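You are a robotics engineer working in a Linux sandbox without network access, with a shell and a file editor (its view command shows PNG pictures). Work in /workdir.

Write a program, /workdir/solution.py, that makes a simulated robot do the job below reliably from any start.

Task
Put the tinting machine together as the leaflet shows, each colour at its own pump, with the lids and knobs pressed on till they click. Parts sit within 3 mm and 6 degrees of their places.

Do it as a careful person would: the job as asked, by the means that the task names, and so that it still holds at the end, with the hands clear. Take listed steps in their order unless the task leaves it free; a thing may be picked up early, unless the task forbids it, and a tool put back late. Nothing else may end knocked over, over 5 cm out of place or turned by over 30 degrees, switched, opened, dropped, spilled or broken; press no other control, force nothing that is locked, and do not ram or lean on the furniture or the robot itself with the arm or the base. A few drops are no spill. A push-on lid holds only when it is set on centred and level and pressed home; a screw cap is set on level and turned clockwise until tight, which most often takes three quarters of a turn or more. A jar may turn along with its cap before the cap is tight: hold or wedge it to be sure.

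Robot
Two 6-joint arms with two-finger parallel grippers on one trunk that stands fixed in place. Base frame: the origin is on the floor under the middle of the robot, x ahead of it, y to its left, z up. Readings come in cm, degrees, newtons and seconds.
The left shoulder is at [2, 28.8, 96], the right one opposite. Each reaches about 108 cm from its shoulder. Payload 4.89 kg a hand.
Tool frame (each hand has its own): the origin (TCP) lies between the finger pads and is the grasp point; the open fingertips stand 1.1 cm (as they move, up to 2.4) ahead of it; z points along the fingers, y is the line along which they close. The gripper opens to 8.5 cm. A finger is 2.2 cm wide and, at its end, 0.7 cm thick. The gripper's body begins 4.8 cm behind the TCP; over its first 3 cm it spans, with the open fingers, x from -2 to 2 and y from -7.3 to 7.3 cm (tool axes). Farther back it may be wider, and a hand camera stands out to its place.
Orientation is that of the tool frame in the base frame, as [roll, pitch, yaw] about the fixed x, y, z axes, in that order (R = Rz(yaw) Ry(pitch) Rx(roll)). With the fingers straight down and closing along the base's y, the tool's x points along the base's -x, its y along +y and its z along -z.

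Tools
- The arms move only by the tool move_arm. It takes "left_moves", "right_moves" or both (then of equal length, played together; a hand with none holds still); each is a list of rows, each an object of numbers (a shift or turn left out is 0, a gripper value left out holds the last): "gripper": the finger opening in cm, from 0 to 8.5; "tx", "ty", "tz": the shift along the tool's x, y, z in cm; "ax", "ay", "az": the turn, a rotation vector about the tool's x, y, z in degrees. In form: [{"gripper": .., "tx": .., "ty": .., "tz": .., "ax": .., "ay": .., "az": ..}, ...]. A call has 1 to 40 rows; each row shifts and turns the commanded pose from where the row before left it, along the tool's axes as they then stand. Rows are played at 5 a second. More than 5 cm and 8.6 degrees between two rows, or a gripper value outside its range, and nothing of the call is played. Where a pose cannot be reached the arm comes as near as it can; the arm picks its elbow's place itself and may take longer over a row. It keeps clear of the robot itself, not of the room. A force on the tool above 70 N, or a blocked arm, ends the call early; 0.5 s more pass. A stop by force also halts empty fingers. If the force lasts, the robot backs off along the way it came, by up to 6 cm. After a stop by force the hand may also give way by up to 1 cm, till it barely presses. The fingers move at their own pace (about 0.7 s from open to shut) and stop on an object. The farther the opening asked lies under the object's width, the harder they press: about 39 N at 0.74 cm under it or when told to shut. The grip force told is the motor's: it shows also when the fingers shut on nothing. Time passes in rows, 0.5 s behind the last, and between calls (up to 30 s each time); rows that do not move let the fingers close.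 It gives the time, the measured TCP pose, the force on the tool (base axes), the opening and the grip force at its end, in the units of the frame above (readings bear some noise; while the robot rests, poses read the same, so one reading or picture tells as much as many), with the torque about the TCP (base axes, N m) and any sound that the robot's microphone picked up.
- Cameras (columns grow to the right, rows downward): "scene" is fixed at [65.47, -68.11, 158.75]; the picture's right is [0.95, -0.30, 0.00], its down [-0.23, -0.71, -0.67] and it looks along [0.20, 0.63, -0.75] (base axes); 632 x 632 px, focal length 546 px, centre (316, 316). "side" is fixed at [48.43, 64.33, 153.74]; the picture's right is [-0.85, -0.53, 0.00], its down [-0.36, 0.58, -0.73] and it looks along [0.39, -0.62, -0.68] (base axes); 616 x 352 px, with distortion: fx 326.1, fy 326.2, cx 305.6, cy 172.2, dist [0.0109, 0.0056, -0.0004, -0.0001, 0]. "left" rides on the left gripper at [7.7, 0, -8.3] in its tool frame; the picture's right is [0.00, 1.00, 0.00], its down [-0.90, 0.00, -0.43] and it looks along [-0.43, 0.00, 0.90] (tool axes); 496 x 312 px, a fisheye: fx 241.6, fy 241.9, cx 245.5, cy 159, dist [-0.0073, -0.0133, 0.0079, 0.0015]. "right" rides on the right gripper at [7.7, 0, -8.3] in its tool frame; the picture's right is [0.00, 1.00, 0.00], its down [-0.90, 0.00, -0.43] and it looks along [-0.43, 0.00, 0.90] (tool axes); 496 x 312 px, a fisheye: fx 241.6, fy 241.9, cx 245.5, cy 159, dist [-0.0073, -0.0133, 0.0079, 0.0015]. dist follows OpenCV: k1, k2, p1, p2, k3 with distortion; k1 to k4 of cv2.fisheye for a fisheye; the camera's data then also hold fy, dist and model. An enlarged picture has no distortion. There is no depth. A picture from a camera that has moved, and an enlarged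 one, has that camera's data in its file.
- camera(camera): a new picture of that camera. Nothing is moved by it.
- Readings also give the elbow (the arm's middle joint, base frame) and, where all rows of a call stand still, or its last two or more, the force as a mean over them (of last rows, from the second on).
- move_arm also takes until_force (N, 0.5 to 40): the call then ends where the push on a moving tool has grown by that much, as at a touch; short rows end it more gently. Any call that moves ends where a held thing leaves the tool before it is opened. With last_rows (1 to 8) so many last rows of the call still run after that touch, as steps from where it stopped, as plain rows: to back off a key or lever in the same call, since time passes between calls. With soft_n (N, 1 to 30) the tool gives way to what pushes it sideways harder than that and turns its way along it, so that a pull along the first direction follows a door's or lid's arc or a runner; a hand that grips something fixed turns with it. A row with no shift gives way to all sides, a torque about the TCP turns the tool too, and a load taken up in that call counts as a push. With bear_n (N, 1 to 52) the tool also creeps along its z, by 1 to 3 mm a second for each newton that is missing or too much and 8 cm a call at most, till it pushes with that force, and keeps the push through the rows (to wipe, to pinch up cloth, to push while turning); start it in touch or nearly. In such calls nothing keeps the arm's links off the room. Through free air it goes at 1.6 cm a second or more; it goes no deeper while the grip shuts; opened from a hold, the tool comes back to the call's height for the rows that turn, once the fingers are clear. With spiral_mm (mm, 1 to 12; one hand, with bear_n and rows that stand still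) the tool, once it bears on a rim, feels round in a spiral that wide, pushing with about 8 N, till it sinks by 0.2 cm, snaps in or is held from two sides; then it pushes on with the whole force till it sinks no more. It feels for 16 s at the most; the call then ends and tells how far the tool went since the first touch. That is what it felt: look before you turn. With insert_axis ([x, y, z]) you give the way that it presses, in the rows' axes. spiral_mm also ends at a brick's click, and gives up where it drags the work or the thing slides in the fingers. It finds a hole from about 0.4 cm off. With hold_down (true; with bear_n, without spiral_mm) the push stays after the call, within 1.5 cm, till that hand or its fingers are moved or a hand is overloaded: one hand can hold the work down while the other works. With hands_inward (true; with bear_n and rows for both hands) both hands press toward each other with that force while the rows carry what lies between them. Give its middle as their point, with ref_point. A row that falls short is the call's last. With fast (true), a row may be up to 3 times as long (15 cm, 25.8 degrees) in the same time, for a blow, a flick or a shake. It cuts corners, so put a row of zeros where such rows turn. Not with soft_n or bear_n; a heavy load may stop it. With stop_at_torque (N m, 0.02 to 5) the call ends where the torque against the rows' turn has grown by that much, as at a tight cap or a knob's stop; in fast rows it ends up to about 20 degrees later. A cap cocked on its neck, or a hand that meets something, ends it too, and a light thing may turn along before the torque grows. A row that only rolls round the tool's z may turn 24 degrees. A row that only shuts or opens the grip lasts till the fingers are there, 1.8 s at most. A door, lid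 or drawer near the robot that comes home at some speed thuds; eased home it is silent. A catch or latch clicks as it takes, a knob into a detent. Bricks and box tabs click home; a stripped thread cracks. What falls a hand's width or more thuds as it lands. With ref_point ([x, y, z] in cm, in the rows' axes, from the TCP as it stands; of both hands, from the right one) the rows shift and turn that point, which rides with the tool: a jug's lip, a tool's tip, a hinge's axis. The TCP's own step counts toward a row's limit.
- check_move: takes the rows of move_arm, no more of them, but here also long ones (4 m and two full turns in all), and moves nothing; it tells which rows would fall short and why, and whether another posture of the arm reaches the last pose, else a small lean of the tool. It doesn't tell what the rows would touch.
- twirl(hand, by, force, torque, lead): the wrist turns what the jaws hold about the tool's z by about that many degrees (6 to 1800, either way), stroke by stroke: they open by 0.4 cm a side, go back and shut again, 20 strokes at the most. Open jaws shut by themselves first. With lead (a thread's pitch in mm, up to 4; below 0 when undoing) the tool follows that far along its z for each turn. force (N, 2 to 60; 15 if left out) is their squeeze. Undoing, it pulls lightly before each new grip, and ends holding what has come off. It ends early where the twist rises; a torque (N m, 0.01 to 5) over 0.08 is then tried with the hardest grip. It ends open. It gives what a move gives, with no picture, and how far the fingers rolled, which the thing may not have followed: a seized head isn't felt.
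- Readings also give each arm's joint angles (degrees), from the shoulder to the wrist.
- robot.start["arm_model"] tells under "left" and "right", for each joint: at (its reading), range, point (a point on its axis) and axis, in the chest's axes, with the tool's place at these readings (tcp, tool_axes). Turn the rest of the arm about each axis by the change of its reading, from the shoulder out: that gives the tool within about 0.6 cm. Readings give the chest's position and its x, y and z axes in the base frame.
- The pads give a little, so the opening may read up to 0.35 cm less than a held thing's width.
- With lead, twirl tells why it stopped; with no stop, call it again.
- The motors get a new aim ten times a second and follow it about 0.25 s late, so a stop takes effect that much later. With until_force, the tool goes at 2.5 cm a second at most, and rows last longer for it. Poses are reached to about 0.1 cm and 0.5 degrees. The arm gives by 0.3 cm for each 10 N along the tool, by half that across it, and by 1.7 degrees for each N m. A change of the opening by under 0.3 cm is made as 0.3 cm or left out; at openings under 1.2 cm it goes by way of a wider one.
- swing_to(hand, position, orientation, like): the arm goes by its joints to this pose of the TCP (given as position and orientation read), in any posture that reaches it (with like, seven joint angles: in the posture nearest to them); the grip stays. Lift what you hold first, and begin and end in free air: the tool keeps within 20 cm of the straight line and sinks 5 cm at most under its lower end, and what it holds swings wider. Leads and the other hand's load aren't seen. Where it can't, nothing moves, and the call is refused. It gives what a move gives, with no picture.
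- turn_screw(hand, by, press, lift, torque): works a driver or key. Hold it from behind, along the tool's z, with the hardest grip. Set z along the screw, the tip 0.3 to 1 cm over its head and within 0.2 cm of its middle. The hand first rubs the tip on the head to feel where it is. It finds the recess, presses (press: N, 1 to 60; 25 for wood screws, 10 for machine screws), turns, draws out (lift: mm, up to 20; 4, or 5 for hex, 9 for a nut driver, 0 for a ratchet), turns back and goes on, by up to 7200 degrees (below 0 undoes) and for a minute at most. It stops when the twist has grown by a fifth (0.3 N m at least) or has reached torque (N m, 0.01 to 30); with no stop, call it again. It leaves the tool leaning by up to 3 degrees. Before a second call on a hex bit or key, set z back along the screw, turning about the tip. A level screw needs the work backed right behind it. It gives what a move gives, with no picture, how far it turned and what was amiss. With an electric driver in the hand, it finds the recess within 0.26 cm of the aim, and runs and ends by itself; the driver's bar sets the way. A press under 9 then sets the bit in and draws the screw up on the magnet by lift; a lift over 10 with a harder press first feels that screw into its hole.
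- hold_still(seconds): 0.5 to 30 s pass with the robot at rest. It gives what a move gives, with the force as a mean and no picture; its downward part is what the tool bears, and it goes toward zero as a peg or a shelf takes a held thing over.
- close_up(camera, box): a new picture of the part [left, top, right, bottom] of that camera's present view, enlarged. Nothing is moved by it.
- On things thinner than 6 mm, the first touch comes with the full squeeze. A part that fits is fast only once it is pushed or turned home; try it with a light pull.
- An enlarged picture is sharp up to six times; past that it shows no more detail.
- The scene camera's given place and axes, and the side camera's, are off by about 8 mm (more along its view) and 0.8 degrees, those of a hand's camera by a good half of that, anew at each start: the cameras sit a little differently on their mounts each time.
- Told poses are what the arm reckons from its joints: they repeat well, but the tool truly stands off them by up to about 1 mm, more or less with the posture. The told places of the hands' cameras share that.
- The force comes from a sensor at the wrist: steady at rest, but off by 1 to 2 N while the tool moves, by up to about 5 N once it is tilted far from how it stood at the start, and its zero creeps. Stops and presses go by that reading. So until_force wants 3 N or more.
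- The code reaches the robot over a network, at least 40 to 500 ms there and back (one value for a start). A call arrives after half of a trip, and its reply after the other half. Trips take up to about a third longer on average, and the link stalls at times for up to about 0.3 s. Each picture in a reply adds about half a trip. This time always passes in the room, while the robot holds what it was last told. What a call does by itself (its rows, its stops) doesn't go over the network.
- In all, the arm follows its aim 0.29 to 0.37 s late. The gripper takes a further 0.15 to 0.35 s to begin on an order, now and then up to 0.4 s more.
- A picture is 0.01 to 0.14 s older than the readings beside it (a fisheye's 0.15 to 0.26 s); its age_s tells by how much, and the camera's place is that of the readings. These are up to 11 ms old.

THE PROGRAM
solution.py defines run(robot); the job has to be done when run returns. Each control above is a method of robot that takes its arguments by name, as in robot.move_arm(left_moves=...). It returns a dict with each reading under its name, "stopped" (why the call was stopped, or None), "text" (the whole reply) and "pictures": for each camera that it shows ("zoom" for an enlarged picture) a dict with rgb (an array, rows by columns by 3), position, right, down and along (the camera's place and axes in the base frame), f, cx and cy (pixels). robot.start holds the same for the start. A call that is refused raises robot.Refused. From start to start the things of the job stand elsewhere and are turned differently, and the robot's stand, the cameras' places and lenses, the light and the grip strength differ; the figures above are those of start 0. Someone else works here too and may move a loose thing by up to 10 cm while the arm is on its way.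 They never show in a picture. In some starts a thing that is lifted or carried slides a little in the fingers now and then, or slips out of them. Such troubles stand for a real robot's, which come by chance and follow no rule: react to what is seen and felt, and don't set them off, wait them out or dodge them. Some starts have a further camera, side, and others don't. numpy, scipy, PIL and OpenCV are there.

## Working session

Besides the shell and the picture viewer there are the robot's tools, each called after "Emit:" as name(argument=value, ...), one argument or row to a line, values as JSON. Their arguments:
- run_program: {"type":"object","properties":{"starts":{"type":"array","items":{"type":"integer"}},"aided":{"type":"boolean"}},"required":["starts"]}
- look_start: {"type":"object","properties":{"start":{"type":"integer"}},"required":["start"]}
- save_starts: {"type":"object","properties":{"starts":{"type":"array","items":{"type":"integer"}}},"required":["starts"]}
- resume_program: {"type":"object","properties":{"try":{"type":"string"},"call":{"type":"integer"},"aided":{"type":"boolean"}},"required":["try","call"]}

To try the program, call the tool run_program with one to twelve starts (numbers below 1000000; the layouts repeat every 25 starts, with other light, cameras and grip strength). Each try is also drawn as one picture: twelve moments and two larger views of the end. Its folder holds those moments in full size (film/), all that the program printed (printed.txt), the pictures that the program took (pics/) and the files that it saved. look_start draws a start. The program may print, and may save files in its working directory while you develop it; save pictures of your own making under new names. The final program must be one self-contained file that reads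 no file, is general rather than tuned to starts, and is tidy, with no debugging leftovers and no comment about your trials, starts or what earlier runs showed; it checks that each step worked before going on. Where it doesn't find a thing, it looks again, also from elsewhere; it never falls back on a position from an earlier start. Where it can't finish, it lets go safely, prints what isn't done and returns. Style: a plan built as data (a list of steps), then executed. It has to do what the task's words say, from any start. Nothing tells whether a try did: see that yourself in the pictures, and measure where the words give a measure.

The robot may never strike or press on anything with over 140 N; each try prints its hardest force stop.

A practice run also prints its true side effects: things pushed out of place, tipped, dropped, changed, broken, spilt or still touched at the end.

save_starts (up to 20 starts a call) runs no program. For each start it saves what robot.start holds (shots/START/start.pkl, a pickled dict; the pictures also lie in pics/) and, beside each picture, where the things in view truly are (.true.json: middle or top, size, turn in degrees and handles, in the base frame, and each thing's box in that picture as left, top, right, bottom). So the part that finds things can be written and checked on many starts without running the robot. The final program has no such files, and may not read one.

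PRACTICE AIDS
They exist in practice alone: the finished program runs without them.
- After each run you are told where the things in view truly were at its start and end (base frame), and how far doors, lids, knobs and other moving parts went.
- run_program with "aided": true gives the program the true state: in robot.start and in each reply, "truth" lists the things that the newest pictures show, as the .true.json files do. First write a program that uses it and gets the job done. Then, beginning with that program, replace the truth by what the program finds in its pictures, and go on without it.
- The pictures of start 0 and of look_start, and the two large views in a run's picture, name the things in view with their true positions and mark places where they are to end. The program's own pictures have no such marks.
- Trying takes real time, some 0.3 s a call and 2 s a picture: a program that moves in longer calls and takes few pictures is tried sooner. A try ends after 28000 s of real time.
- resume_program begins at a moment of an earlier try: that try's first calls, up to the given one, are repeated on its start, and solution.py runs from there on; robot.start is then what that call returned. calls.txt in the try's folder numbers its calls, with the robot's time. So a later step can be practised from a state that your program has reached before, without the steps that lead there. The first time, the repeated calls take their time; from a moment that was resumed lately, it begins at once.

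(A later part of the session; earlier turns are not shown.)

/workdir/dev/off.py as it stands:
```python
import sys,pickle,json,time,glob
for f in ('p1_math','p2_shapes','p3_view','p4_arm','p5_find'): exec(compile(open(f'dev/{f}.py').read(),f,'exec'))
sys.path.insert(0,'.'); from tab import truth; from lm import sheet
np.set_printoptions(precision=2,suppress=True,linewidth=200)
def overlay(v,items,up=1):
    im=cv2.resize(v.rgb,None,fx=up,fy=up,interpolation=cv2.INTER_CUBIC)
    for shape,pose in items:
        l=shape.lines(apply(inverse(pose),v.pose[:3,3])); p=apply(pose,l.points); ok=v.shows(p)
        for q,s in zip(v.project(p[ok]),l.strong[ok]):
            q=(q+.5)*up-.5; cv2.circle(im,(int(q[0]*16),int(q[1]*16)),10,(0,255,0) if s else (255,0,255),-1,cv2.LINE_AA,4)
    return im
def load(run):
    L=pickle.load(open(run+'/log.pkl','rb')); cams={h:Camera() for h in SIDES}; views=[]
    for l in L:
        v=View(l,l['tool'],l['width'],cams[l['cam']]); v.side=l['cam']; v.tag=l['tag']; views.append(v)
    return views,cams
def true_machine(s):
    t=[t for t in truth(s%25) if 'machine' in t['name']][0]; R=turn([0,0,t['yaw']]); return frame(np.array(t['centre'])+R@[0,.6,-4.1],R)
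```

Emit:
run_program(
  starts=[28,30,32,36,41,42,45,46,47,48],
  aided=true,
)

```text
start 28: the program ran to its end; ended at 61 s after 40 calls; force stops 0; side effects: none; picture: runs/011_start28/film.png
truly, at the start (base frame, cm): tinting machine middle [66.6, 12.0, 85.0], turned -90.0 degrees; red canister middle [69.7, 34.9, 84.7], turned -27.0 degrees; stirring paddle middle [80.1, 14.5, 85.5], turned 177.0 degrees; red plunger middle [66.4, -16.0, 84.2], turned -90.0 degrees; yellow canister middle [72.1, 48.2, 84.7], turned -90.0 degrees; stirring paddle middle [73.4, -16.0, 85.7], turned -45.0 degrees; yellow plunger middle [69.9, -30.9, 81.4], turned -173.0 degrees; blue canister middle [79.2, 24.1, 84.8], turned -167.0 degrees; stirring paddle middle [78.4, -26.1, 85.8], turned 169.0 degrees; blue plunger middle [59.1, -10.8, 84.2], turned -153.0 degrees; canister lid middle [63.8, 52.9, 81.4], turned 9.0 degrees; grey stirrer knob middle [57.2, -5.1, 81.8], turned -87.0 degrees; canister lid middle [59.7, 44.4, 81.6], turned 78.0 degrees; grey stirrer knob middle [62.0, -17.2, 81.8], turned -117.0 degrees; canister lid middle [57.2, 31.4, 81.6], turned 22.0 degrees; grey stirrer knob middle [56.8, -19.7, 81.8], turned -46.0 degrees
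truly, at the end (base frame, cm): tinting machine middle [66.6, 12.0, 85.0], turned -90.0 degrees; red canister middle [69.7, 34.9, 84.7], turned -27.0 degrees; stirring paddle middle [80.1, 14.5, 85.5], turned 177.0 degrees; red plunger middle [66.4, -16.0, 84.2], turned -90.0 degrees; yellow canister middle [72.1, 48.2, 84.7], turned -90.0 degrees; stirring paddle middle [73.4, -16.0, 85.7], turned -45.0 degrees; yellow plunger middle [69.9, -30.9, 81.4], turned -173.0 degrees; blue canister middle [79.2, 24.1, 84.8], turned -167.0 degrees; stirring paddle middle [78.4, -26.1, 85.8], turned 169.0 degrees; blue plunger middle [59.1, -10.8, 84.2], turned -153.0 degrees; canister lid middle [63.8, 52.9, 81.4], turned 9.0 degrees; grey stirrer knob middle [57.2, -5.1, 81.8], turned -87.0 degrees; canister lid middle [59.7, 44.4, 81.6], turned 78.0 degrees; grey stirrer knob middle [62.0, -17.2, 81.8], turned -117.0 degrees; canister lid middle [57.2, 31.4, 81.6], turned 22.0 degrees; grey stirrer knob middle [56.8, -19.7, 81.8], turned -46.0 degrees
[[67.39, 12.21, 80.76], [67.12, 12.09, 80.86], [67.16, 11.94, 80.93]]

start 30: the program ran to its end; ended at 75 s after 40 calls; force stops 0; side effects: none; picture: runs/011_start30/film.png
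truly, at the start (base frame, cm): tinting machine middle [71.6, 2.0, 85.0], turned -90.0 degrees; red canister middle [77.1, 29.8, 84.7], turned -90.0 degrees; stirring paddle middle [92.0, 1.5, 82.7], turned -79.0 degrees; red plunger middle [72.8, -41.6, 81.0], turned 32.0 degrees; yellow canister middle [77.6, 43.5, 84.4], turned -29.0 degrees; stirring paddle middle [85.1, -9.6, 85.5], turned -99.0 degrees; yellow plunger middle [78.1, -33.2, 84.2], turned -14.0 degrees; blue canister middle [77.1, 21.4, 84.7], turned -90.0 degrees; stirring paddle middle [76.8, -24.5, 85.7], turned -60.0 degrees; blue plunger middle [81.7, 8.6, 84.2], turned -18.0 degrees; canister lid middle [62.0, 38.7, 81.6], turned -54.0 degrees; grey stirrer knob middle [69.4, -16.2, 81.8], turned 3.0 degrees; canister lid middle [66.8, 29.6, 81.6], turned -90.0 degrees; grey stirrer knob middle [70.5, -21.5, 81.8], turned 65.0 degrees; canister lid middle [66.8, 20.8, 81.6], turned -90.0 degrees; grey stirrer knob middle [64.9, -30.7, 81.8], turned -73.0 degrees
truly, at the end (base frame, cm): tinting machine middle [71.6, 2.0, 85.0], turned -90.0 degrees; red canister middle [77.1, 29.8, 84.7], turned -90.0 degrees; stirring paddle middle [92.0, 1.5, 82.7], turned -79.0 degrees; red plunger middle [72.8, -41.6, 81.0], turned 32.0 degrees; yellow canister middle [77.6, 43.5, 84.4], turned -29.0 degrees; stirring paddle middle [85.1, -9.6, 85.5], turned -99.0 degrees; yellow plunger middle [78.1, -33.2, 84.2], turned -14.0 degrees; blue canister middle [77.1, 21.4, 84.7], turned -90.0 degrees; stirring paddle middle [76.8, -24.5, 85.7], turned -60.0 degrees; blue plunger middle [81.7, 8.6, 84.2], turned -18.0 degrees; canister lid middle [62.0, 38.7, 81.6], turned -54.0 degrees; grey stirrer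 knob middle [69.4, -16.2, 81.8], turned 3.0 degrees; canister lid middle [66.8, 29.6, 81.6], turned -90.0 degrees; grey stirrer knob middle [70.5, -21.5, 81.8], turned 65.0 degrees; canister lid middle [66.8, 20.8, 81.6], turned -90.0 degrees; grey stirrer knob middle [64.9, -30.7, 81.8], turned -73.0 degrees
[[72.31, 2.02, 80.28], [72.12, 1.95, 80.8], [72.22, 2.0, 80.97]]

start 32: the program ran to its end; ended at 76 s after 40 calls; force stops 0; side effects: none; picture: runs/011_start32/film.png
truly, at the start (base frame, cm): tinting machine middle [76.6, 2.0, 85.0], turned -90.0 degrees; red canister middle [86.3, 31.0, 84.7], turned -18.0 degrees; stirring paddle middle [83.4, -18.0, 85.7], turned -45.0 degrees; red plunger middle [66.8, -14.4, 84.2], turned 101.0 degrees; yellow canister middle [87.4, 43.5, 84.4], turned 128.0 degrees; stirring paddle middle [83.4, -26.0, 85.7], turned -45.0 degrees; yellow plunger middle [85.8, -39.7, 83.3], turned -167.0 degrees; blue canister middle [82.1, 21.4, 84.7], turned -90.0 degrees; stirring paddle middle [76.2, -40.2, 84.9], turned -20.0 degrees; blue plunger middle [88.6, 7.9, 83.3], turned -77.0 degrees; canister lid middle [68.4, 43.3, 81.4], turned -140.0 degrees; grey stirrer knob middle [69.4, -20.6, 81.8], turned -18.0 degrees; canister lid middle [70.2, 30.2, 81.6], turned -122.0 degrees; grey stirrer knob middle [68.8, -29.3, 81.8], turned -10.0 degrees; canister lid middle [71.8, 20.8, 81.6], turned -90.0 degrees; grey stirrer knob middle [67.5, -35.3, 81.8], turned -33.0 degrees
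truly, at the end (base frame, cm): tinting machine middle [76.6, 2.0, 85.0], turned -90.0 degrees; red canister middle [86.3, 31.0, 84.7], turned -18.0 degrees; stirring paddle middle [83.4, -18.0, 85.7], turned -45.0 degrees; red plunger middle [66.8, -14.4, 84.2], turned 101.0 degrees; yellow canister middle [87.4, 43.5, 84.4], turned 128.0 degrees; stirring paddle middle [83.4, -26.0, 85.7], turned -45.0 degrees; yellow plunger middle [85.8, -39.7, 83.3], turned -167.0 degrees; blue canister middle [82.1, 21.4, 84.7], turned -90.0 degrees; stirring paddle middle [76.2, -40.2, 84.9], turned -20.0 degrees; blue plunger middle [88.6, 7.9, 83.3], turned -77.0 degrees; canister lid middle [68.4, 43.3, 81.4], turned -140.0 degrees; grey stirrer knob middle [69.4, -20.6, 81.8], turned -18.0 degrees; canister lid middle [70.2, 30.2, 81.6], turned -122.0 degrees; grey stirrer knob middle [68.8, -29.3, 81.8], turned -10.0 degrees; canister lid middle [71.8, 20.8, 81.6], turned -90.0 degrees; grey stirrer knob middle [67.5, -35.3, 81.8], turned -33.0 degrees
[[77.27, 1.72, 80.38], [77.15, 2.06, 81.02], [77.09, 1.97, 80.87]]

start 36: the program ran to its end; ended at 76 s after 40 calls; force stops 0; side effects: none; picture: runs/011_start36/film.png
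truly, at the start (base frame, cm): tinting machine middle [76.6, 7.0, 85.0], turned -90.0 degrees; red canister middle [89.3, 20.0, 84.8], turned 18.0 degrees; stirring paddle middle [83.0, -11.2, 85.7], turned -20.0 degrees; red plunger middle [66.1, -30.8, 84.2], turned 84.0 degrees; yellow canister middle [87.6, 49.7, 84.3], turned -145.0 degrees; stirring paddle middle [79.9, -21.4, 85.7], turned -140.0 degrees; yellow plunger middle [88.6, -19.3, 83.3], turned 102.0 degrees; blue canister middle [79.8, 36.0, 84.7], turned 90.0 degrees; stirring paddle middle [88.7, -30.2, 85.8], turned 146.0 degrees; blue plunger middle [69.8, -24.7, 84.2], turned -103.0 degrees; canister lid middle [69.1, 42.8, 81.6], turned -63.0 degrees; grey stirrer knob middle [66.2, -7.0, 81.8], turned -76.0 degrees; canister lid middle [71.8, 34.6, 81.6], turned -90.0 degrees; grey stirrer knob middle [71.5, -17.5, 81.8], turned 57.0 degrees; canister lid middle [71.8, 25.8, 81.6], turned -90.0 degrees; grey stirrer knob middle [65.5, -24.3, 81.8], turned 98.0 degrees
truly, at the end (base frame, cm): tinting machine middle [76.6, 7.0, 85.0], turned -90.0 degrees; red canister middle [89.3, 20.0, 84.8], turned 18.0 degrees; stirring paddle middle [83.0, -11.2, 85.7], turned -20.0 degrees; red plunger middle [66.1, -30.8, 84.2], turned 84.0 degrees; yellow canister middle [87.6, 49.7, 84.3], turned -145.0 degrees; stirring paddle middle [79.9, -21.4, 85.7], turned -140.0 degrees; yellow plunger middle [88.6, -19.3, 83.3], turned 102.0 degrees; blue canister middle [79.8, 36.0, 84.7], turned 90.0 degrees; stirring paddle middle [88.7, -30.2, 85.8], turned 146.0 degrees; blue plunger middle [69.8, -24.7, 84.2], turned -103.0 degrees; canister lid middle [69.1, 42.8, 81.6], turned -63.0 degrees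; grey stirrer knob middle [66.2, -7.0, 81.8], turned -76.0 degrees; canister lid middle [71.8, 34.6, 81.6], turned -90.0 degrees; grey stirrer knob middle [71.5, -17.5, 81.8], turned 57.0 degrees; canister lid middle [71.8, 25.8, 81.6], turned -90.0 degrees; grey stirrer knob middle [65.5, -24.3, 81.8], turned 98.0 degrees
[[77.36, 6.41, 80.46], [77.2, 7.09, 81.03], [77.23, 7.01, 80.98]]

start 41: the program ran to its end; ended at 71 s after 40 calls; force stops 0; side effects: none; picture: runs/011_start41/film.png
truly, at the start (base frame, cm): tinting machine middle [76.6, -8.0, 85.0], turned -90.0 degrees; red canister middle [80.7, 24.4, 84.7], turned 118.0 degrees; stirring paddle middle [93.6, -19.4, 82.1], turned -70.0 degrees; red plunger middle [79.0, -29.7, 84.2], turned -24.0 degrees; yellow canister middle [79.6, 34.3, 84.3], turned 18.0 degrees; stirring paddle middle [83.4, -36.0, 85.7], turned -45.0 degrees; yellow plunger middle [88.7, -31.8, 83.3], turned -7.0 degrees; blue canister middle [82.1, 11.4, 84.7], turned -90.0 degrees; stirring paddle middle [83.4, -46.9, 85.7], turned 114.0 degrees; blue plunger middle [85.1, -26.3, 84.2], turned -146.0 degrees; canister lid middle [71.8, 28.4, 81.6], turned -90.0 degrees; grey stirrer knob middle [66.2, -26.5, 81.8], turned 44.0 degrees; canister lid middle [71.8, 19.6, 81.6], turned -90.0 degrees; grey stirrer knob middle [70.0, -38.1, 81.8], turned 1.0 degrees; canister lid middle [71.8, 10.8, 81.6], turned -90.0 degrees; grey stirrer knob middle [72.5, -44.6, 81.8], turned -159.0 degrees
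truly, at the end (base frame, cm): tinting machine middle [76.6, -8.0, 85.0], turned -90.0 degrees; red canister middle [80.7, 24.4, 84.7], turned 118.0 degrees; stirring paddle middle [93.6, -19.4, 82.1], turned -70.0 degrees; red plunger middle [79.0, -29.7, 84.2], turned -24.0 degrees; yellow canister middle [79.6, 34.3, 84.3], turned 18.0 degrees; stirring paddle middle [83.4, -36.0, 85.7], turned -45.0 degrees; yellow plunger middle [88.7, -31.8, 83.3], turned -7.0 degrees; blue canister middle [82.1, 11.4, 84.7], turned -90.0 degrees; stirring paddle middle [83.4, -46.9, 85.7], turned 114.0 degrees; blue plunger middle [85.1, -26.3, 84.2], turned -146.0 degrees; canister lid middle [71.8, 28.4, 81.6], turned -90.0 degrees; grey stirrer knob middle [66.2, -26.5, 81.8], turned 44.0 degrees; canister lid middle [71.8, 19.6, 81.6], turned -90.0 degrees; grey stirrer knob middle [70.0, -38.1, 81.8], turned 1.0 degrees; canister lid middle [71.8, 10.8, 81.6], turned -90.0 degrees; grey stirrer knob middle [72.5, -44.6, 81.8], turned -159.0 degrees
[[77.15, -7.75, 81.12], [77.21, -7.97, 80.99], [77.19, -7.99, 80.85]]

start 42: the program ran to its end; ended at 64 s after 40 calls; force stops 0; side effects: none; picture: runs/011_start42/film.png
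truly, at the start (base frame, cm): tinting machine middle [71.6, 12.0, 85.0], turned -90.0 degrees; red canister middle [80.4, 34.9, 84.7], turned 143.0 degrees; stirring paddle middle [70.7, -11.5, 85.7], turned 155.0 degrees; red plunger middle [81.6, -0.7, 84.2], turned -171.0 degrees; yellow canister middle [84.1, 46.6, 84.6], turned 95.0 degrees; stirring paddle middle [78.4, -16.0, 85.7], turned -45.0 degrees; yellow plunger middle [69.2, -5.0, 84.2], turned 91.0 degrees; blue canister middle [71.6, 54.3, 84.3], turned -69.0 degrees; stirring paddle middle [67.2, -23.9, 85.7], turned 96.0 degrees; blue plunger middle [61.7, 11.9, 84.2], turned 45.0 degrees; canister lid middle [62.6, 53.6, 81.3], turned -58.0 degrees; grey stirrer knob middle [63.4, -9.5, 81.8], turned 82.0 degrees; canister lid middle [62.8, 39.8, 81.6], turned -75.0 degrees; grey stirrer knob middle [65.9, -17.6, 81.8], turned 17.0 degrees; canister lid middle [66.8, 30.8, 81.6], turned -90.0 degrees; grey stirrer knob middle [70.1, -30.0, 80.9], turned -169.0 degrees
truly, at the end (base frame, cm): tinting machine middle [71.6, 12.0, 85.0], turned -90.0 degrees; red canister middle [80.4, 34.9, 84.7], turned 143.0 degrees; stirring paddle middle [70.7, -11.5, 85.7], turned 155.0 degrees; red plunger middle [81.6, -0.7, 84.2], turned -171.0 degrees; yellow canister middle [84.1, 46.6, 84.6], turned 95.0 degrees; stirring paddle middle [78.4, -16.0, 85.7], turned -45.0 degrees; yellow plunger middle [69.2, -5.0, 84.2], turned 91.0 degrees; blue canister middle [71.6, 54.3, 84.3], turned -69.0 degrees; stirring paddle middle [67.2, -23.9, 85.7], turned 96.0 degrees; blue plunger middle [61.7, 11.9, 84.2], turned 45.0 degrees; canister lid middle [62.6, 53.6, 81.3], turned -58.0 degrees; grey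 stirrer knob middle [63.4, -9.5, 81.8], turned 82.0 degrees; canister lid middle [62.8, 39.8, 81.6], turned -75.0 degrees; grey stirrer knob middle [65.9, -17.6, 81.8], turned 17.0 degrees; canister lid middle [66.8, 30.8, 81.6], turned -90.0 degrees; grey stirrer knob middle [70.1, -30.0, 80.9], turned -169.0 degrees
[[72.67, 12.25, 80.24], [72.15, 12.04, 81.06], [72.18, 12.09, 80.92]]

start 45: the program ran to its end; ended at 80 s after 40 calls; force stops 0; side effects: none; picture: runs/011_start45/film.png
truly, at the start (base frame, cm): tinting machine middle [81.6, 2.0, 85.0], turned -90.0 degrees; red canister middle [85.6, 30.5, 84.7], turned 124.0 degrees; stirring paddle middle [91.7, -19.7, 85.7], turned 14.0 degrees; red plunger middle [71.0, 4.1, 84.2], turned 18.0 degrees; yellow canister middle [85.2, 41.9, 84.7], turned -17.0 degrees; stirring paddle middle [90.2, -31.2, 85.7], turned -158.0 degrees; yellow plunger middle [79.6, -30.1, 84.2], turned 137.0 degrees; blue canister middle [94.3, 28.9, 84.8], turned -77.0 degrees; stirring paddle middle [87.8, -46.4, 82.2], turned 159.0 degrees; blue plunger middle [82.3, -24.3, 84.2], turned 161.0 degrees; canister lid middle [76.8, 38.4, 81.6], turned -90.0 degrees; grey stirrer knob middle [71.0, -14.1, 81.8], turned -25.0 degrees; canister lid middle [72.1, 28.7, 81.6], turned -85.0 degrees; grey stirrer knob middle [72.4, -28.5, 81.8], turned -146.0 degrees; canister lid middle [76.8, 20.8, 81.6], turned -90.0 degrees; grey stirrer knob middle [76.2, -39.9, 80.9], turned 180.0 degrees
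truly, at the end (base frame, cm): tinting machine middle [81.6, 2.0, 85.0], turned -90.0 degrees; red canister middle [85.6, 30.5, 84.7], turned 124.0 degrees; stirring paddle middle [91.7, -19.7, 85.7], turned 14.0 degrees; red plunger middle [71.0, 4.1, 84.2], turned 18.0 degrees; yellow canister middle [85.2, 41.9, 84.7], turned -17.0 degrees; stirring paddle middle [90.2, -31.2, 85.7], turned -158.0 degrees; yellow plunger middle [79.6, -30.1, 84.2], turned 137.0 degrees; blue canister middle [94.3, 28.9, 84.8], turned -77.0 degrees; stirring paddle middle [87.8, -46.4, 82.2], turned 159.0 degrees; blue plunger middle [82.3, -24.3, 84.2], turned 161.0 degrees; canister lid middle [76.8, 38.4, 81.6], turned -90.0 degrees; grey stirrer knob middle [71.0, -14.1, 81.8], turned -25.0 degrees; canister lid middle [72.1, 28.7, 81.6], turned -85.0 degrees; grey stirrer knob middle [72.4, -28.5, 81.8], turned -146.0 degrees; canister lid middle [76.8, 20.8, 81.6], turned -90.0 degrees; grey stirrer knob middle [76.2, -39.9, 80.9], turned 180.0 degrees
[[82.98, 1.55, 80.63], [82.21, 1.98, 81.01], [82.16, 2.0, 80.94]]

start 46: the program ran to its end; ended at 76 s after 40 calls; force stops 0; side effects: none; picture: runs/011_start46/film.png
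truly, at the start (base frame, cm): tinting machine middle [71.6, -8.0, 85.0], turned -90.0 degrees; red canister middle [79.2, 13.3, 84.7], turned 77.0 degrees; stirring paddle middle [80.0, -26.1, 85.7], turned 66.0 degrees; red plunger middle [84.2, -17.2, 83.3], turned 41.0 degrees; yellow canister middle [74.7, 22.4, 84.7], turned -52.0 degrees; stirring paddle middle [61.5, -36.0, 85.7], turned 97.0 degrees; yellow plunger middle [71.1, -46.1, 84.2], turned 23.0 degrees; blue canister middle [84.2, 21.2, 84.8], turned 166.0 degrees; stirring paddle middle [82.4, -44.8, 85.7], turned 168.0 degrees; blue plunger middle [83.8, -9.5, 83.3], turned 177.0 degrees; canister lid middle [64.0, 33.2, 81.4], turned 23.0 degrees; grey stirrer knob middle [66.0, -29.9, 81.8], turned 145.0 degrees; canister lid middle [62.6, 18.5, 81.6], turned 3.0 degrees; grey stirrer knob middle [69.9, -38.8, 81.8], turned 116.0 degrees; canister lid middle [69.9, 11.3, 81.6], turned 178.0 degrees; grey stirrer knob middle [63.9, -46.9, 81.8], turned 26.0 degrees
truly, at the end (base frame, cm): tinting machine middle [71.6, -8.0, 85.0], turned -90.0 degrees; red canister middle [79.2, 13.3, 84.7], turned 77.0 degrees; stirring paddle middle [80.0, -26.1, 85.7], turned 66.0 degrees; red plunger middle [84.2, -17.2, 83.3], turned 41.0 degrees; yellow canister middle [74.7, 22.4, 84.7], turned -52.0 degrees; stirring paddle middle [61.5, -36.0, 85.7], turned 97.0 degrees; yellow plunger middle [71.1, -46.1, 84.2], turned 23.0 degrees; blue canister middle [84.2, 21.2, 84.8], turned 166.0 degrees; stirring paddle middle [82.4, -44.8, 85.7], turned 168.0 degrees; blue plunger middle [83.8, -9.5, 83.3], turned 177.0 degrees; canister lid middle [64.0, 33.2, 81.4], turned 23.0 degrees; grey stirrer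 knob middle [66.0, -29.9, 81.8], turned 145.0 degrees; canister lid middle [62.6, 18.5, 81.6], turned 3.0 degrees; grey stirrer knob middle [69.9, -38.8, 81.8], turned 116.0 degrees; canister lid middle [69.9, 11.3, 81.6], turned 178.0 degrees; grey stirrer knob middle [63.9, -46.9, 81.8], turned 26.0 degrees
[[71.99, -7.7, 81.26], [72.2, -7.91, 80.96], [72.18, -8.03, 80.89]]

start 47: the program ran to its end; ended at 66 s after 40 calls; force stops 0; side effects: none; picture: runs/011_start47/film.png
truly, at the start (base frame, cm): tinting machine middle [81.6, -3.0, 85.0], turned -90.0 degrees; red canister middle [90.9, 25.9, 84.7], turned -85.0 degrees; stirring paddle middle [91.7, -24.4, 85.7], turned 156.0 degrees; red plunger middle [72.9, -45.2, 81.4], turned 4.0 degrees; yellow canister middle [88.3, 36.2, 84.7], turned 71.0 degrees; stirring paddle middle [100.4, -2.8, 82.1], turned 99.0 degrees; yellow plunger middle [71.8, -13.6, 84.2], turned 14.0 degrees; blue canister middle [93.4, 8.8, 84.8], turned 45.0 degrees; stirring paddle middle [80.0, -44.9, 84.8], turned 38.0 degrees; blue plunger middle [75.3, -30.4, 84.2], turned -169.0 degrees; canister lid middle [72.3, 33.0, 81.6], turned -61.0 degrees; grey stirrer knob middle [78.2, -23.1, 81.8], turned 37.0 degrees; canister lid middle [76.8, 24.6, 81.6], turned -90.0 degrees; grey stirrer knob middle [70.7, -33.9, 81.8], turned -58.0 degrees; canister lid middle [76.8, 15.8, 81.6], turned -90.0 degrees; grey stirrer knob middle [76.9, -36.8, 81.8], turned 137.0 degrees
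truly, at the end (base frame, cm): tinting machine middle [81.6, -3.0, 85.0], turned -90.0 degrees; red canister middle [90.9, 25.9, 84.7], turned -85.0 degrees; stirring paddle middle [91.7, -24.4, 85.7], turned 156.0 degrees; red plunger middle [72.9, -45.2, 81.4], turned 4.0 degrees; yellow canister middle [88.3, 36.2, 84.7], turned 71.0 degrees; stirring paddle middle [100.4, -2.8, 82.1], turned 99.0 degrees; yellow plunger middle [71.8, -13.6, 84.2], turned 14.0 degrees; blue canister middle [93.4, 8.8, 84.8], turned 45.0 degrees; stirring paddle middle [80.0, -44.9, 84.8], turned 38.0 degrees; blue plunger middle [75.3, -30.4, 84.2], turned -169.0 degrees; canister lid middle [72.3, 33.0, 81.6], turned -61.0 degrees; grey stirrer knob middle [78.2, -23.1, 81.8], turned 37.0 degrees; canister lid middle [76.8, 24.6, 81.6], turned -90.0 degrees; grey stirrer knob middle [70.7, -33.9, 81.8], turned -58.0 degrees; canister lid middle [76.8, 15.8, 81.6], turned -90.0 degrees; grey stirrer knob middle [76.9, -36.8, 81.8], turned 137.0 degrees
[[82.3, -2.91, 80.72], [82.17, -3.03, 80.82], [82.2, -3.0, 80.94]]

start 48: the program ran to its end; ended at 63 s after 40 calls; force stops 0; side effects: none; picture: runs/011_start48/film.png
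truly, at the start (base frame, cm): tinting machine middle [76.6, -3.0, 85.0], turned -90.0 degrees; red canister middle [82.1, 24.8, 84.7], turned -90.0 degrees; stirring paddle middle [89.7, -21.1, 85.5], turned 114.0 degrees; red plunger middle [77.5, -28.9, 84.2], turned -28.0 degrees; yellow canister middle [83.0, 39.1, 84.3], turned 52.0 degrees; stirring paddle middle [89.0, -31.5, 85.8], turned 18.0 degrees; yellow plunger middle [71.8, -31.9, 84.2], turned -169.0 degrees; blue canister middle [82.1, 16.4, 84.7], turned -90.0 degrees; stirring paddle middle [83.7, -48.3, 82.2], turned -49.0 degrees; blue plunger middle [80.8, -20.0, 84.2], turned -141.0 degrees; canister lid middle [70.9, 37.8, 81.5], turned 76.0 degrees; grey stirrer knob middle [71.5, -25.0, 81.8], turned -135.0 degrees; canister lid middle [71.8, 24.6, 81.6], turned -90.0 degrees; grey stirrer knob middle [65.7, -31.5, 81.8], turned 64.0 degrees; canister lid middle [74.1, 16.2, 81.6], turned 5.0 degrees; grey stirrer knob middle [76.6, -44.8, 80.9], turned -51.0 degrees
truly, at the end (base frame, cm): tinting machine middle [76.6, -3.0, 85.0], turned -90.0 degrees; red canister middle [82.1, 24.8, 84.7], turned -90.0 degrees; stirring paddle middle [89.7, -21.1, 85.5], turned 114.0 degrees; red plunger middle [77.5, -28.9, 84.2], turned -28.0 degrees; yellow canister middle [83.0, 39.1, 84.3], turned 52.0 degrees; stirring paddle middle [89.0, -31.5, 85.8], turned 18.0 degrees; yellow plunger middle [71.8, -31.9, 84.2], turned -169.0 degrees; blue canister middle [82.1, 16.4, 84.7], turned -90.0 degrees; stirring paddle middle [83.7, -48.3, 82.2], turned -49.0 degrees; blue plunger middle [80.8, -20.0, 84.2], turned -141.0 degrees; canister lid middle [70.9, 37.8, 81.5], turned 76.0 degrees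; grey stirrer knob middle [71.5, -25.0, 81.8], turned -135.0 degrees; canister lid middle [71.8, 24.6, 81.6], turned -90.0 degrees; grey stirrer knob middle [65.7, -31.5, 81.8], turned 64.0 degrees; canister lid middle [74.1, 16.2, 81.6], turned 5.0 degrees; grey stirrer knob middle [76.6, -44.8, 80.9], turned -51.0 degrees
[[77.84, -3.46, 80.81], [77.21, -3.04, 80.94], [77.17, -3.07, 81.11]]
```

```bash
cd /workdir; for d in runs/011*; do echo $d $(cat $d/printed.txt); done
```

```text
runs/011_start28 [[67.39, 12.21, 80.76], [67.12, 12.09, 80.86], [67.16, 11.94, 80.93]]
runs/011_start30 [[72.31, 2.02, 80.28], [72.12, 1.95, 80.8], [72.22, 2.0, 80.97]]
runs/011_start32 [[77.27, 1.72, 80.38], [77.15, 2.06, 81.02], [77.09, 1.97, 80.87]]
runs/011_start36 [[77.36, 6.41, 80.46], [77.2, 7.09, 81.03], [77.23, 7.01, 80.98]]
runs/011_start41 [[77.15, -7.75, 81.12], [77.21, -7.97, 80.99], [77.19, -7.99, 80.85]]
runs/011_start42 [[72.67, 12.25, 80.24], [72.15, 12.04, 81.06], [72.18, 12.09, 80.92]]
runs/011_start45 [[82.98, 1.55, 80.63], [82.21, 1.98, 81.01], [82.16, 2.0, 80.94]]
runs/011_start46 [[71.99, -7.7, 81.26], [72.2, -7.91, 80.96], [72.18, -8.03, 80.89]]
runs/011_start47 [[82.3, -2.91, 80.72], [82.17, -3.03, 80.82], [82.2, -3.0, 80.94]]
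runs/011_start48 [[77.84, -3.46, 80.81], [77.21, -3.04, 80.94], [77.17, -3.07, 81.11]]
```

```bash
cd /workdir
python dev/t6.py runs/010_start25 runs/011_start47 | cut -c1-330
```

```text
25 [ 0.02 -0.02  0.  ] (np.float64(0.6046768550173952), np.float64(0.9210238181768057))
vol 1.6739206314086914
  canister red 0.7s 0.4s 1.17/0.52/0.99[0.23,0] 1.16/0.53/0.98[0.48,180] 0.59/0.22/0.00 0.58/0.14/0.00 0.57/0.25/0.00
  canister yellow 0.7s 0.3s 1.09/0.59/0.93[0.04,1] 1.06/0.58/0.93[0.29,180] 0.63/0.18/0.00 0.59/0.19/0.00 0.58/0.14/0.00
  canister blue 0.7s 0.4s 0.67/0.41/0.92[0.09,1] 0.66/0.31/0.89[0.27,178] 0.63/0.18/0.00 0.59/0.22/0.00 0.59/0.19/0.00
  lid  0.2s 0.9s 0.88/0.59/0.98[0.08,2] 0.85/0.61/0.98[0.05,1] 0.82/0.62/0.99[0.06,0] 0.70/0.36/0.97[0.29,178] 0.66/0.43/0.98[0.30,173] 0.64/0.44/0.94[0.20,164] 0.27/0.07/0.03 0.26/0.07/0.25 0.25/0.10/0.24 0.24/0.08/0.06 0.24/0.06/0.12 0.24/0.11/0.30
  paddle  1.0s 1.0s 0.87/0.60/0.98[0.15,0] 0.85/0.61/0.99[0.11,1] 0.68/0.54/0.93[0.06,0] 0.61/0.14/0.58 0.57/0.12/0.50 0.57/0.28/0.61 0.50/0.18/0.61 0.50/0.13/0.46 0.49/0.16/0.76 0.48/0.11/0.45 0.48/0.26/0.58[0.32,12] 0.48/0.11/0.58
  plunger red 0.7s 0.4s 0.64/0.43/0.93[0.11,1] 0.49/0.34/0.13 0.44/0.50/0.33 0.40/0.16/0.50 0.38/0.08/0.33
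  plunger yellow 0.7s 0.4s 0.65/0.51/0.93[0.06,1] 0.45/0.26/0.22 0.44/0.50/0.33 0.40/0.16/0.50 0.38/0.08/0.33
  plunger blue 0.7s 0.3s 0.64/0.70/0.96[0.04,0] 0.49/0.34/0.13 0.44/0.19/0.44 0.42/0.26/0.22 0.40/0.19/0.42
  knob  0.4s 0.6s 1.02/0.57/0.98[0.09,4] 0.99/0.64/0.97[0.07,3] 0.99/0.60/0.97[0.10,5] 0.97/0.65/0.95[0.08,7] 0.95/0.54/0.96[0.19,16] 0.92/0.48/0.95[0.30,23] 0.92/0.63/0.97[0.11,6] 0.92/0.53/0.97[0.23,16] 0.88/0.35/0.97[0.50,87] 0.88/0.57/0.86[0.16,3] 0.87/0.41/0.97[0.43,65] 0.87/0.27/0.98[0.73,91]
47 [ 0.03 -0.04 -0.02] (np.float64(0.5748217552907509), np.float64(0.9412548882949384))
vol 1.4233815670013428
  canister red 0.7s 0.4s 1.13/0.61/0.99[0.07,1] 1.13/0.47/0.99[0.38,179] 0.61/0.26/0.00 0.61/0.24/0.00 0.56/0.16/0.00
  canister yellow 0.7s 0.4s 1.17/0.71/0.92[0.12,1] 1.12/0.67/0.93[0.08,179] 0.63/0.15/0.00 0.60/0.18/0.00 0.56/0.16/0.00
  canister blue 0.7s 0.4s 0.71/0.45/0.96[0.09,0] 0.69/0.37/0.96[0.19,177] 0.60/0.24/0.00 0.60/0.26/0.00 0.57/0.15/0.00
  lid  0.2s 0.9s 0.84/0.44/0.99[0.07,2] 0.83/0.47/0.98[0.06,0] 0.79/0.53/0.99[0.09,1] 0.69/0.33/0.99[0.29,176] 0.67/0.32/0.98[0.33,177] 0.62/0.34/0.97[0.12,172] 0.27/0.08/0.18 0.26/0.14/0.22 0.23/0.07/0.03 0.23/0.09/0.03 0.22/0.06/0.05 0.20/0.07/0.05
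  paddle  1.0s 0.9s 0.86/0.61/0.98[0.16,1] 0.62/0.14/0.58 0.62/0.53/0.98[0.04,0] 0.57/0.12/0.33 0.50/0.19/0.53 0.47/0.15/0.39 0.45/0.54/0.94[0.13,0] 0.45/0.25/0.44 0.42/0.15/0.54 0.42/0.13/0.73 0.41/0.11/0.68 0.41/0.16/0.39
  plunger red 0.7s 0.3s 0.68/0.62/0.93[0.21,1] 0.49/0.38/0.23 0.44/0.50/0.24 0.37/0.23/0.43[0.50,14] 0.37/0.08/0.36
  plunger yellow 0.7s 0.4s 0.67/0.70/0.97[0.08,0] 0.50/0.53/0.56 0.49/0.38/0.23 0.37/0.23/0.43 0.37/0.08/0.36
  plunger blue 0.7s 0.3s 0.65/0.56/0.96[0.14,1] 0.50/0.53/0.56 0.44/0.50/0.24 0.38/0.12/0.35 0.37/0.15/0.42
  knob  0.4s 0.6s 1.04/0.57/0.98[0.09,3] 1.03/0.61/0.99[0.09,5] 1.00/0.48/0.98[0.16,8] 1.00/0.48/0.98[0.35,22] 0.99/0.55/0.97[0.07,9] 0.99/0.48/0.95[0.25,23] 0.92/0.61/0.98[0.07,7] 0.92/0.39/0.99[0.40,68] 0.91/0.64/0.97[0.06,2] 0.88/0.48/0.98[0.22,15] 0.86/0.53/0.97[0.08,9] 0.86/0.44/0.97[0.76,57]
```

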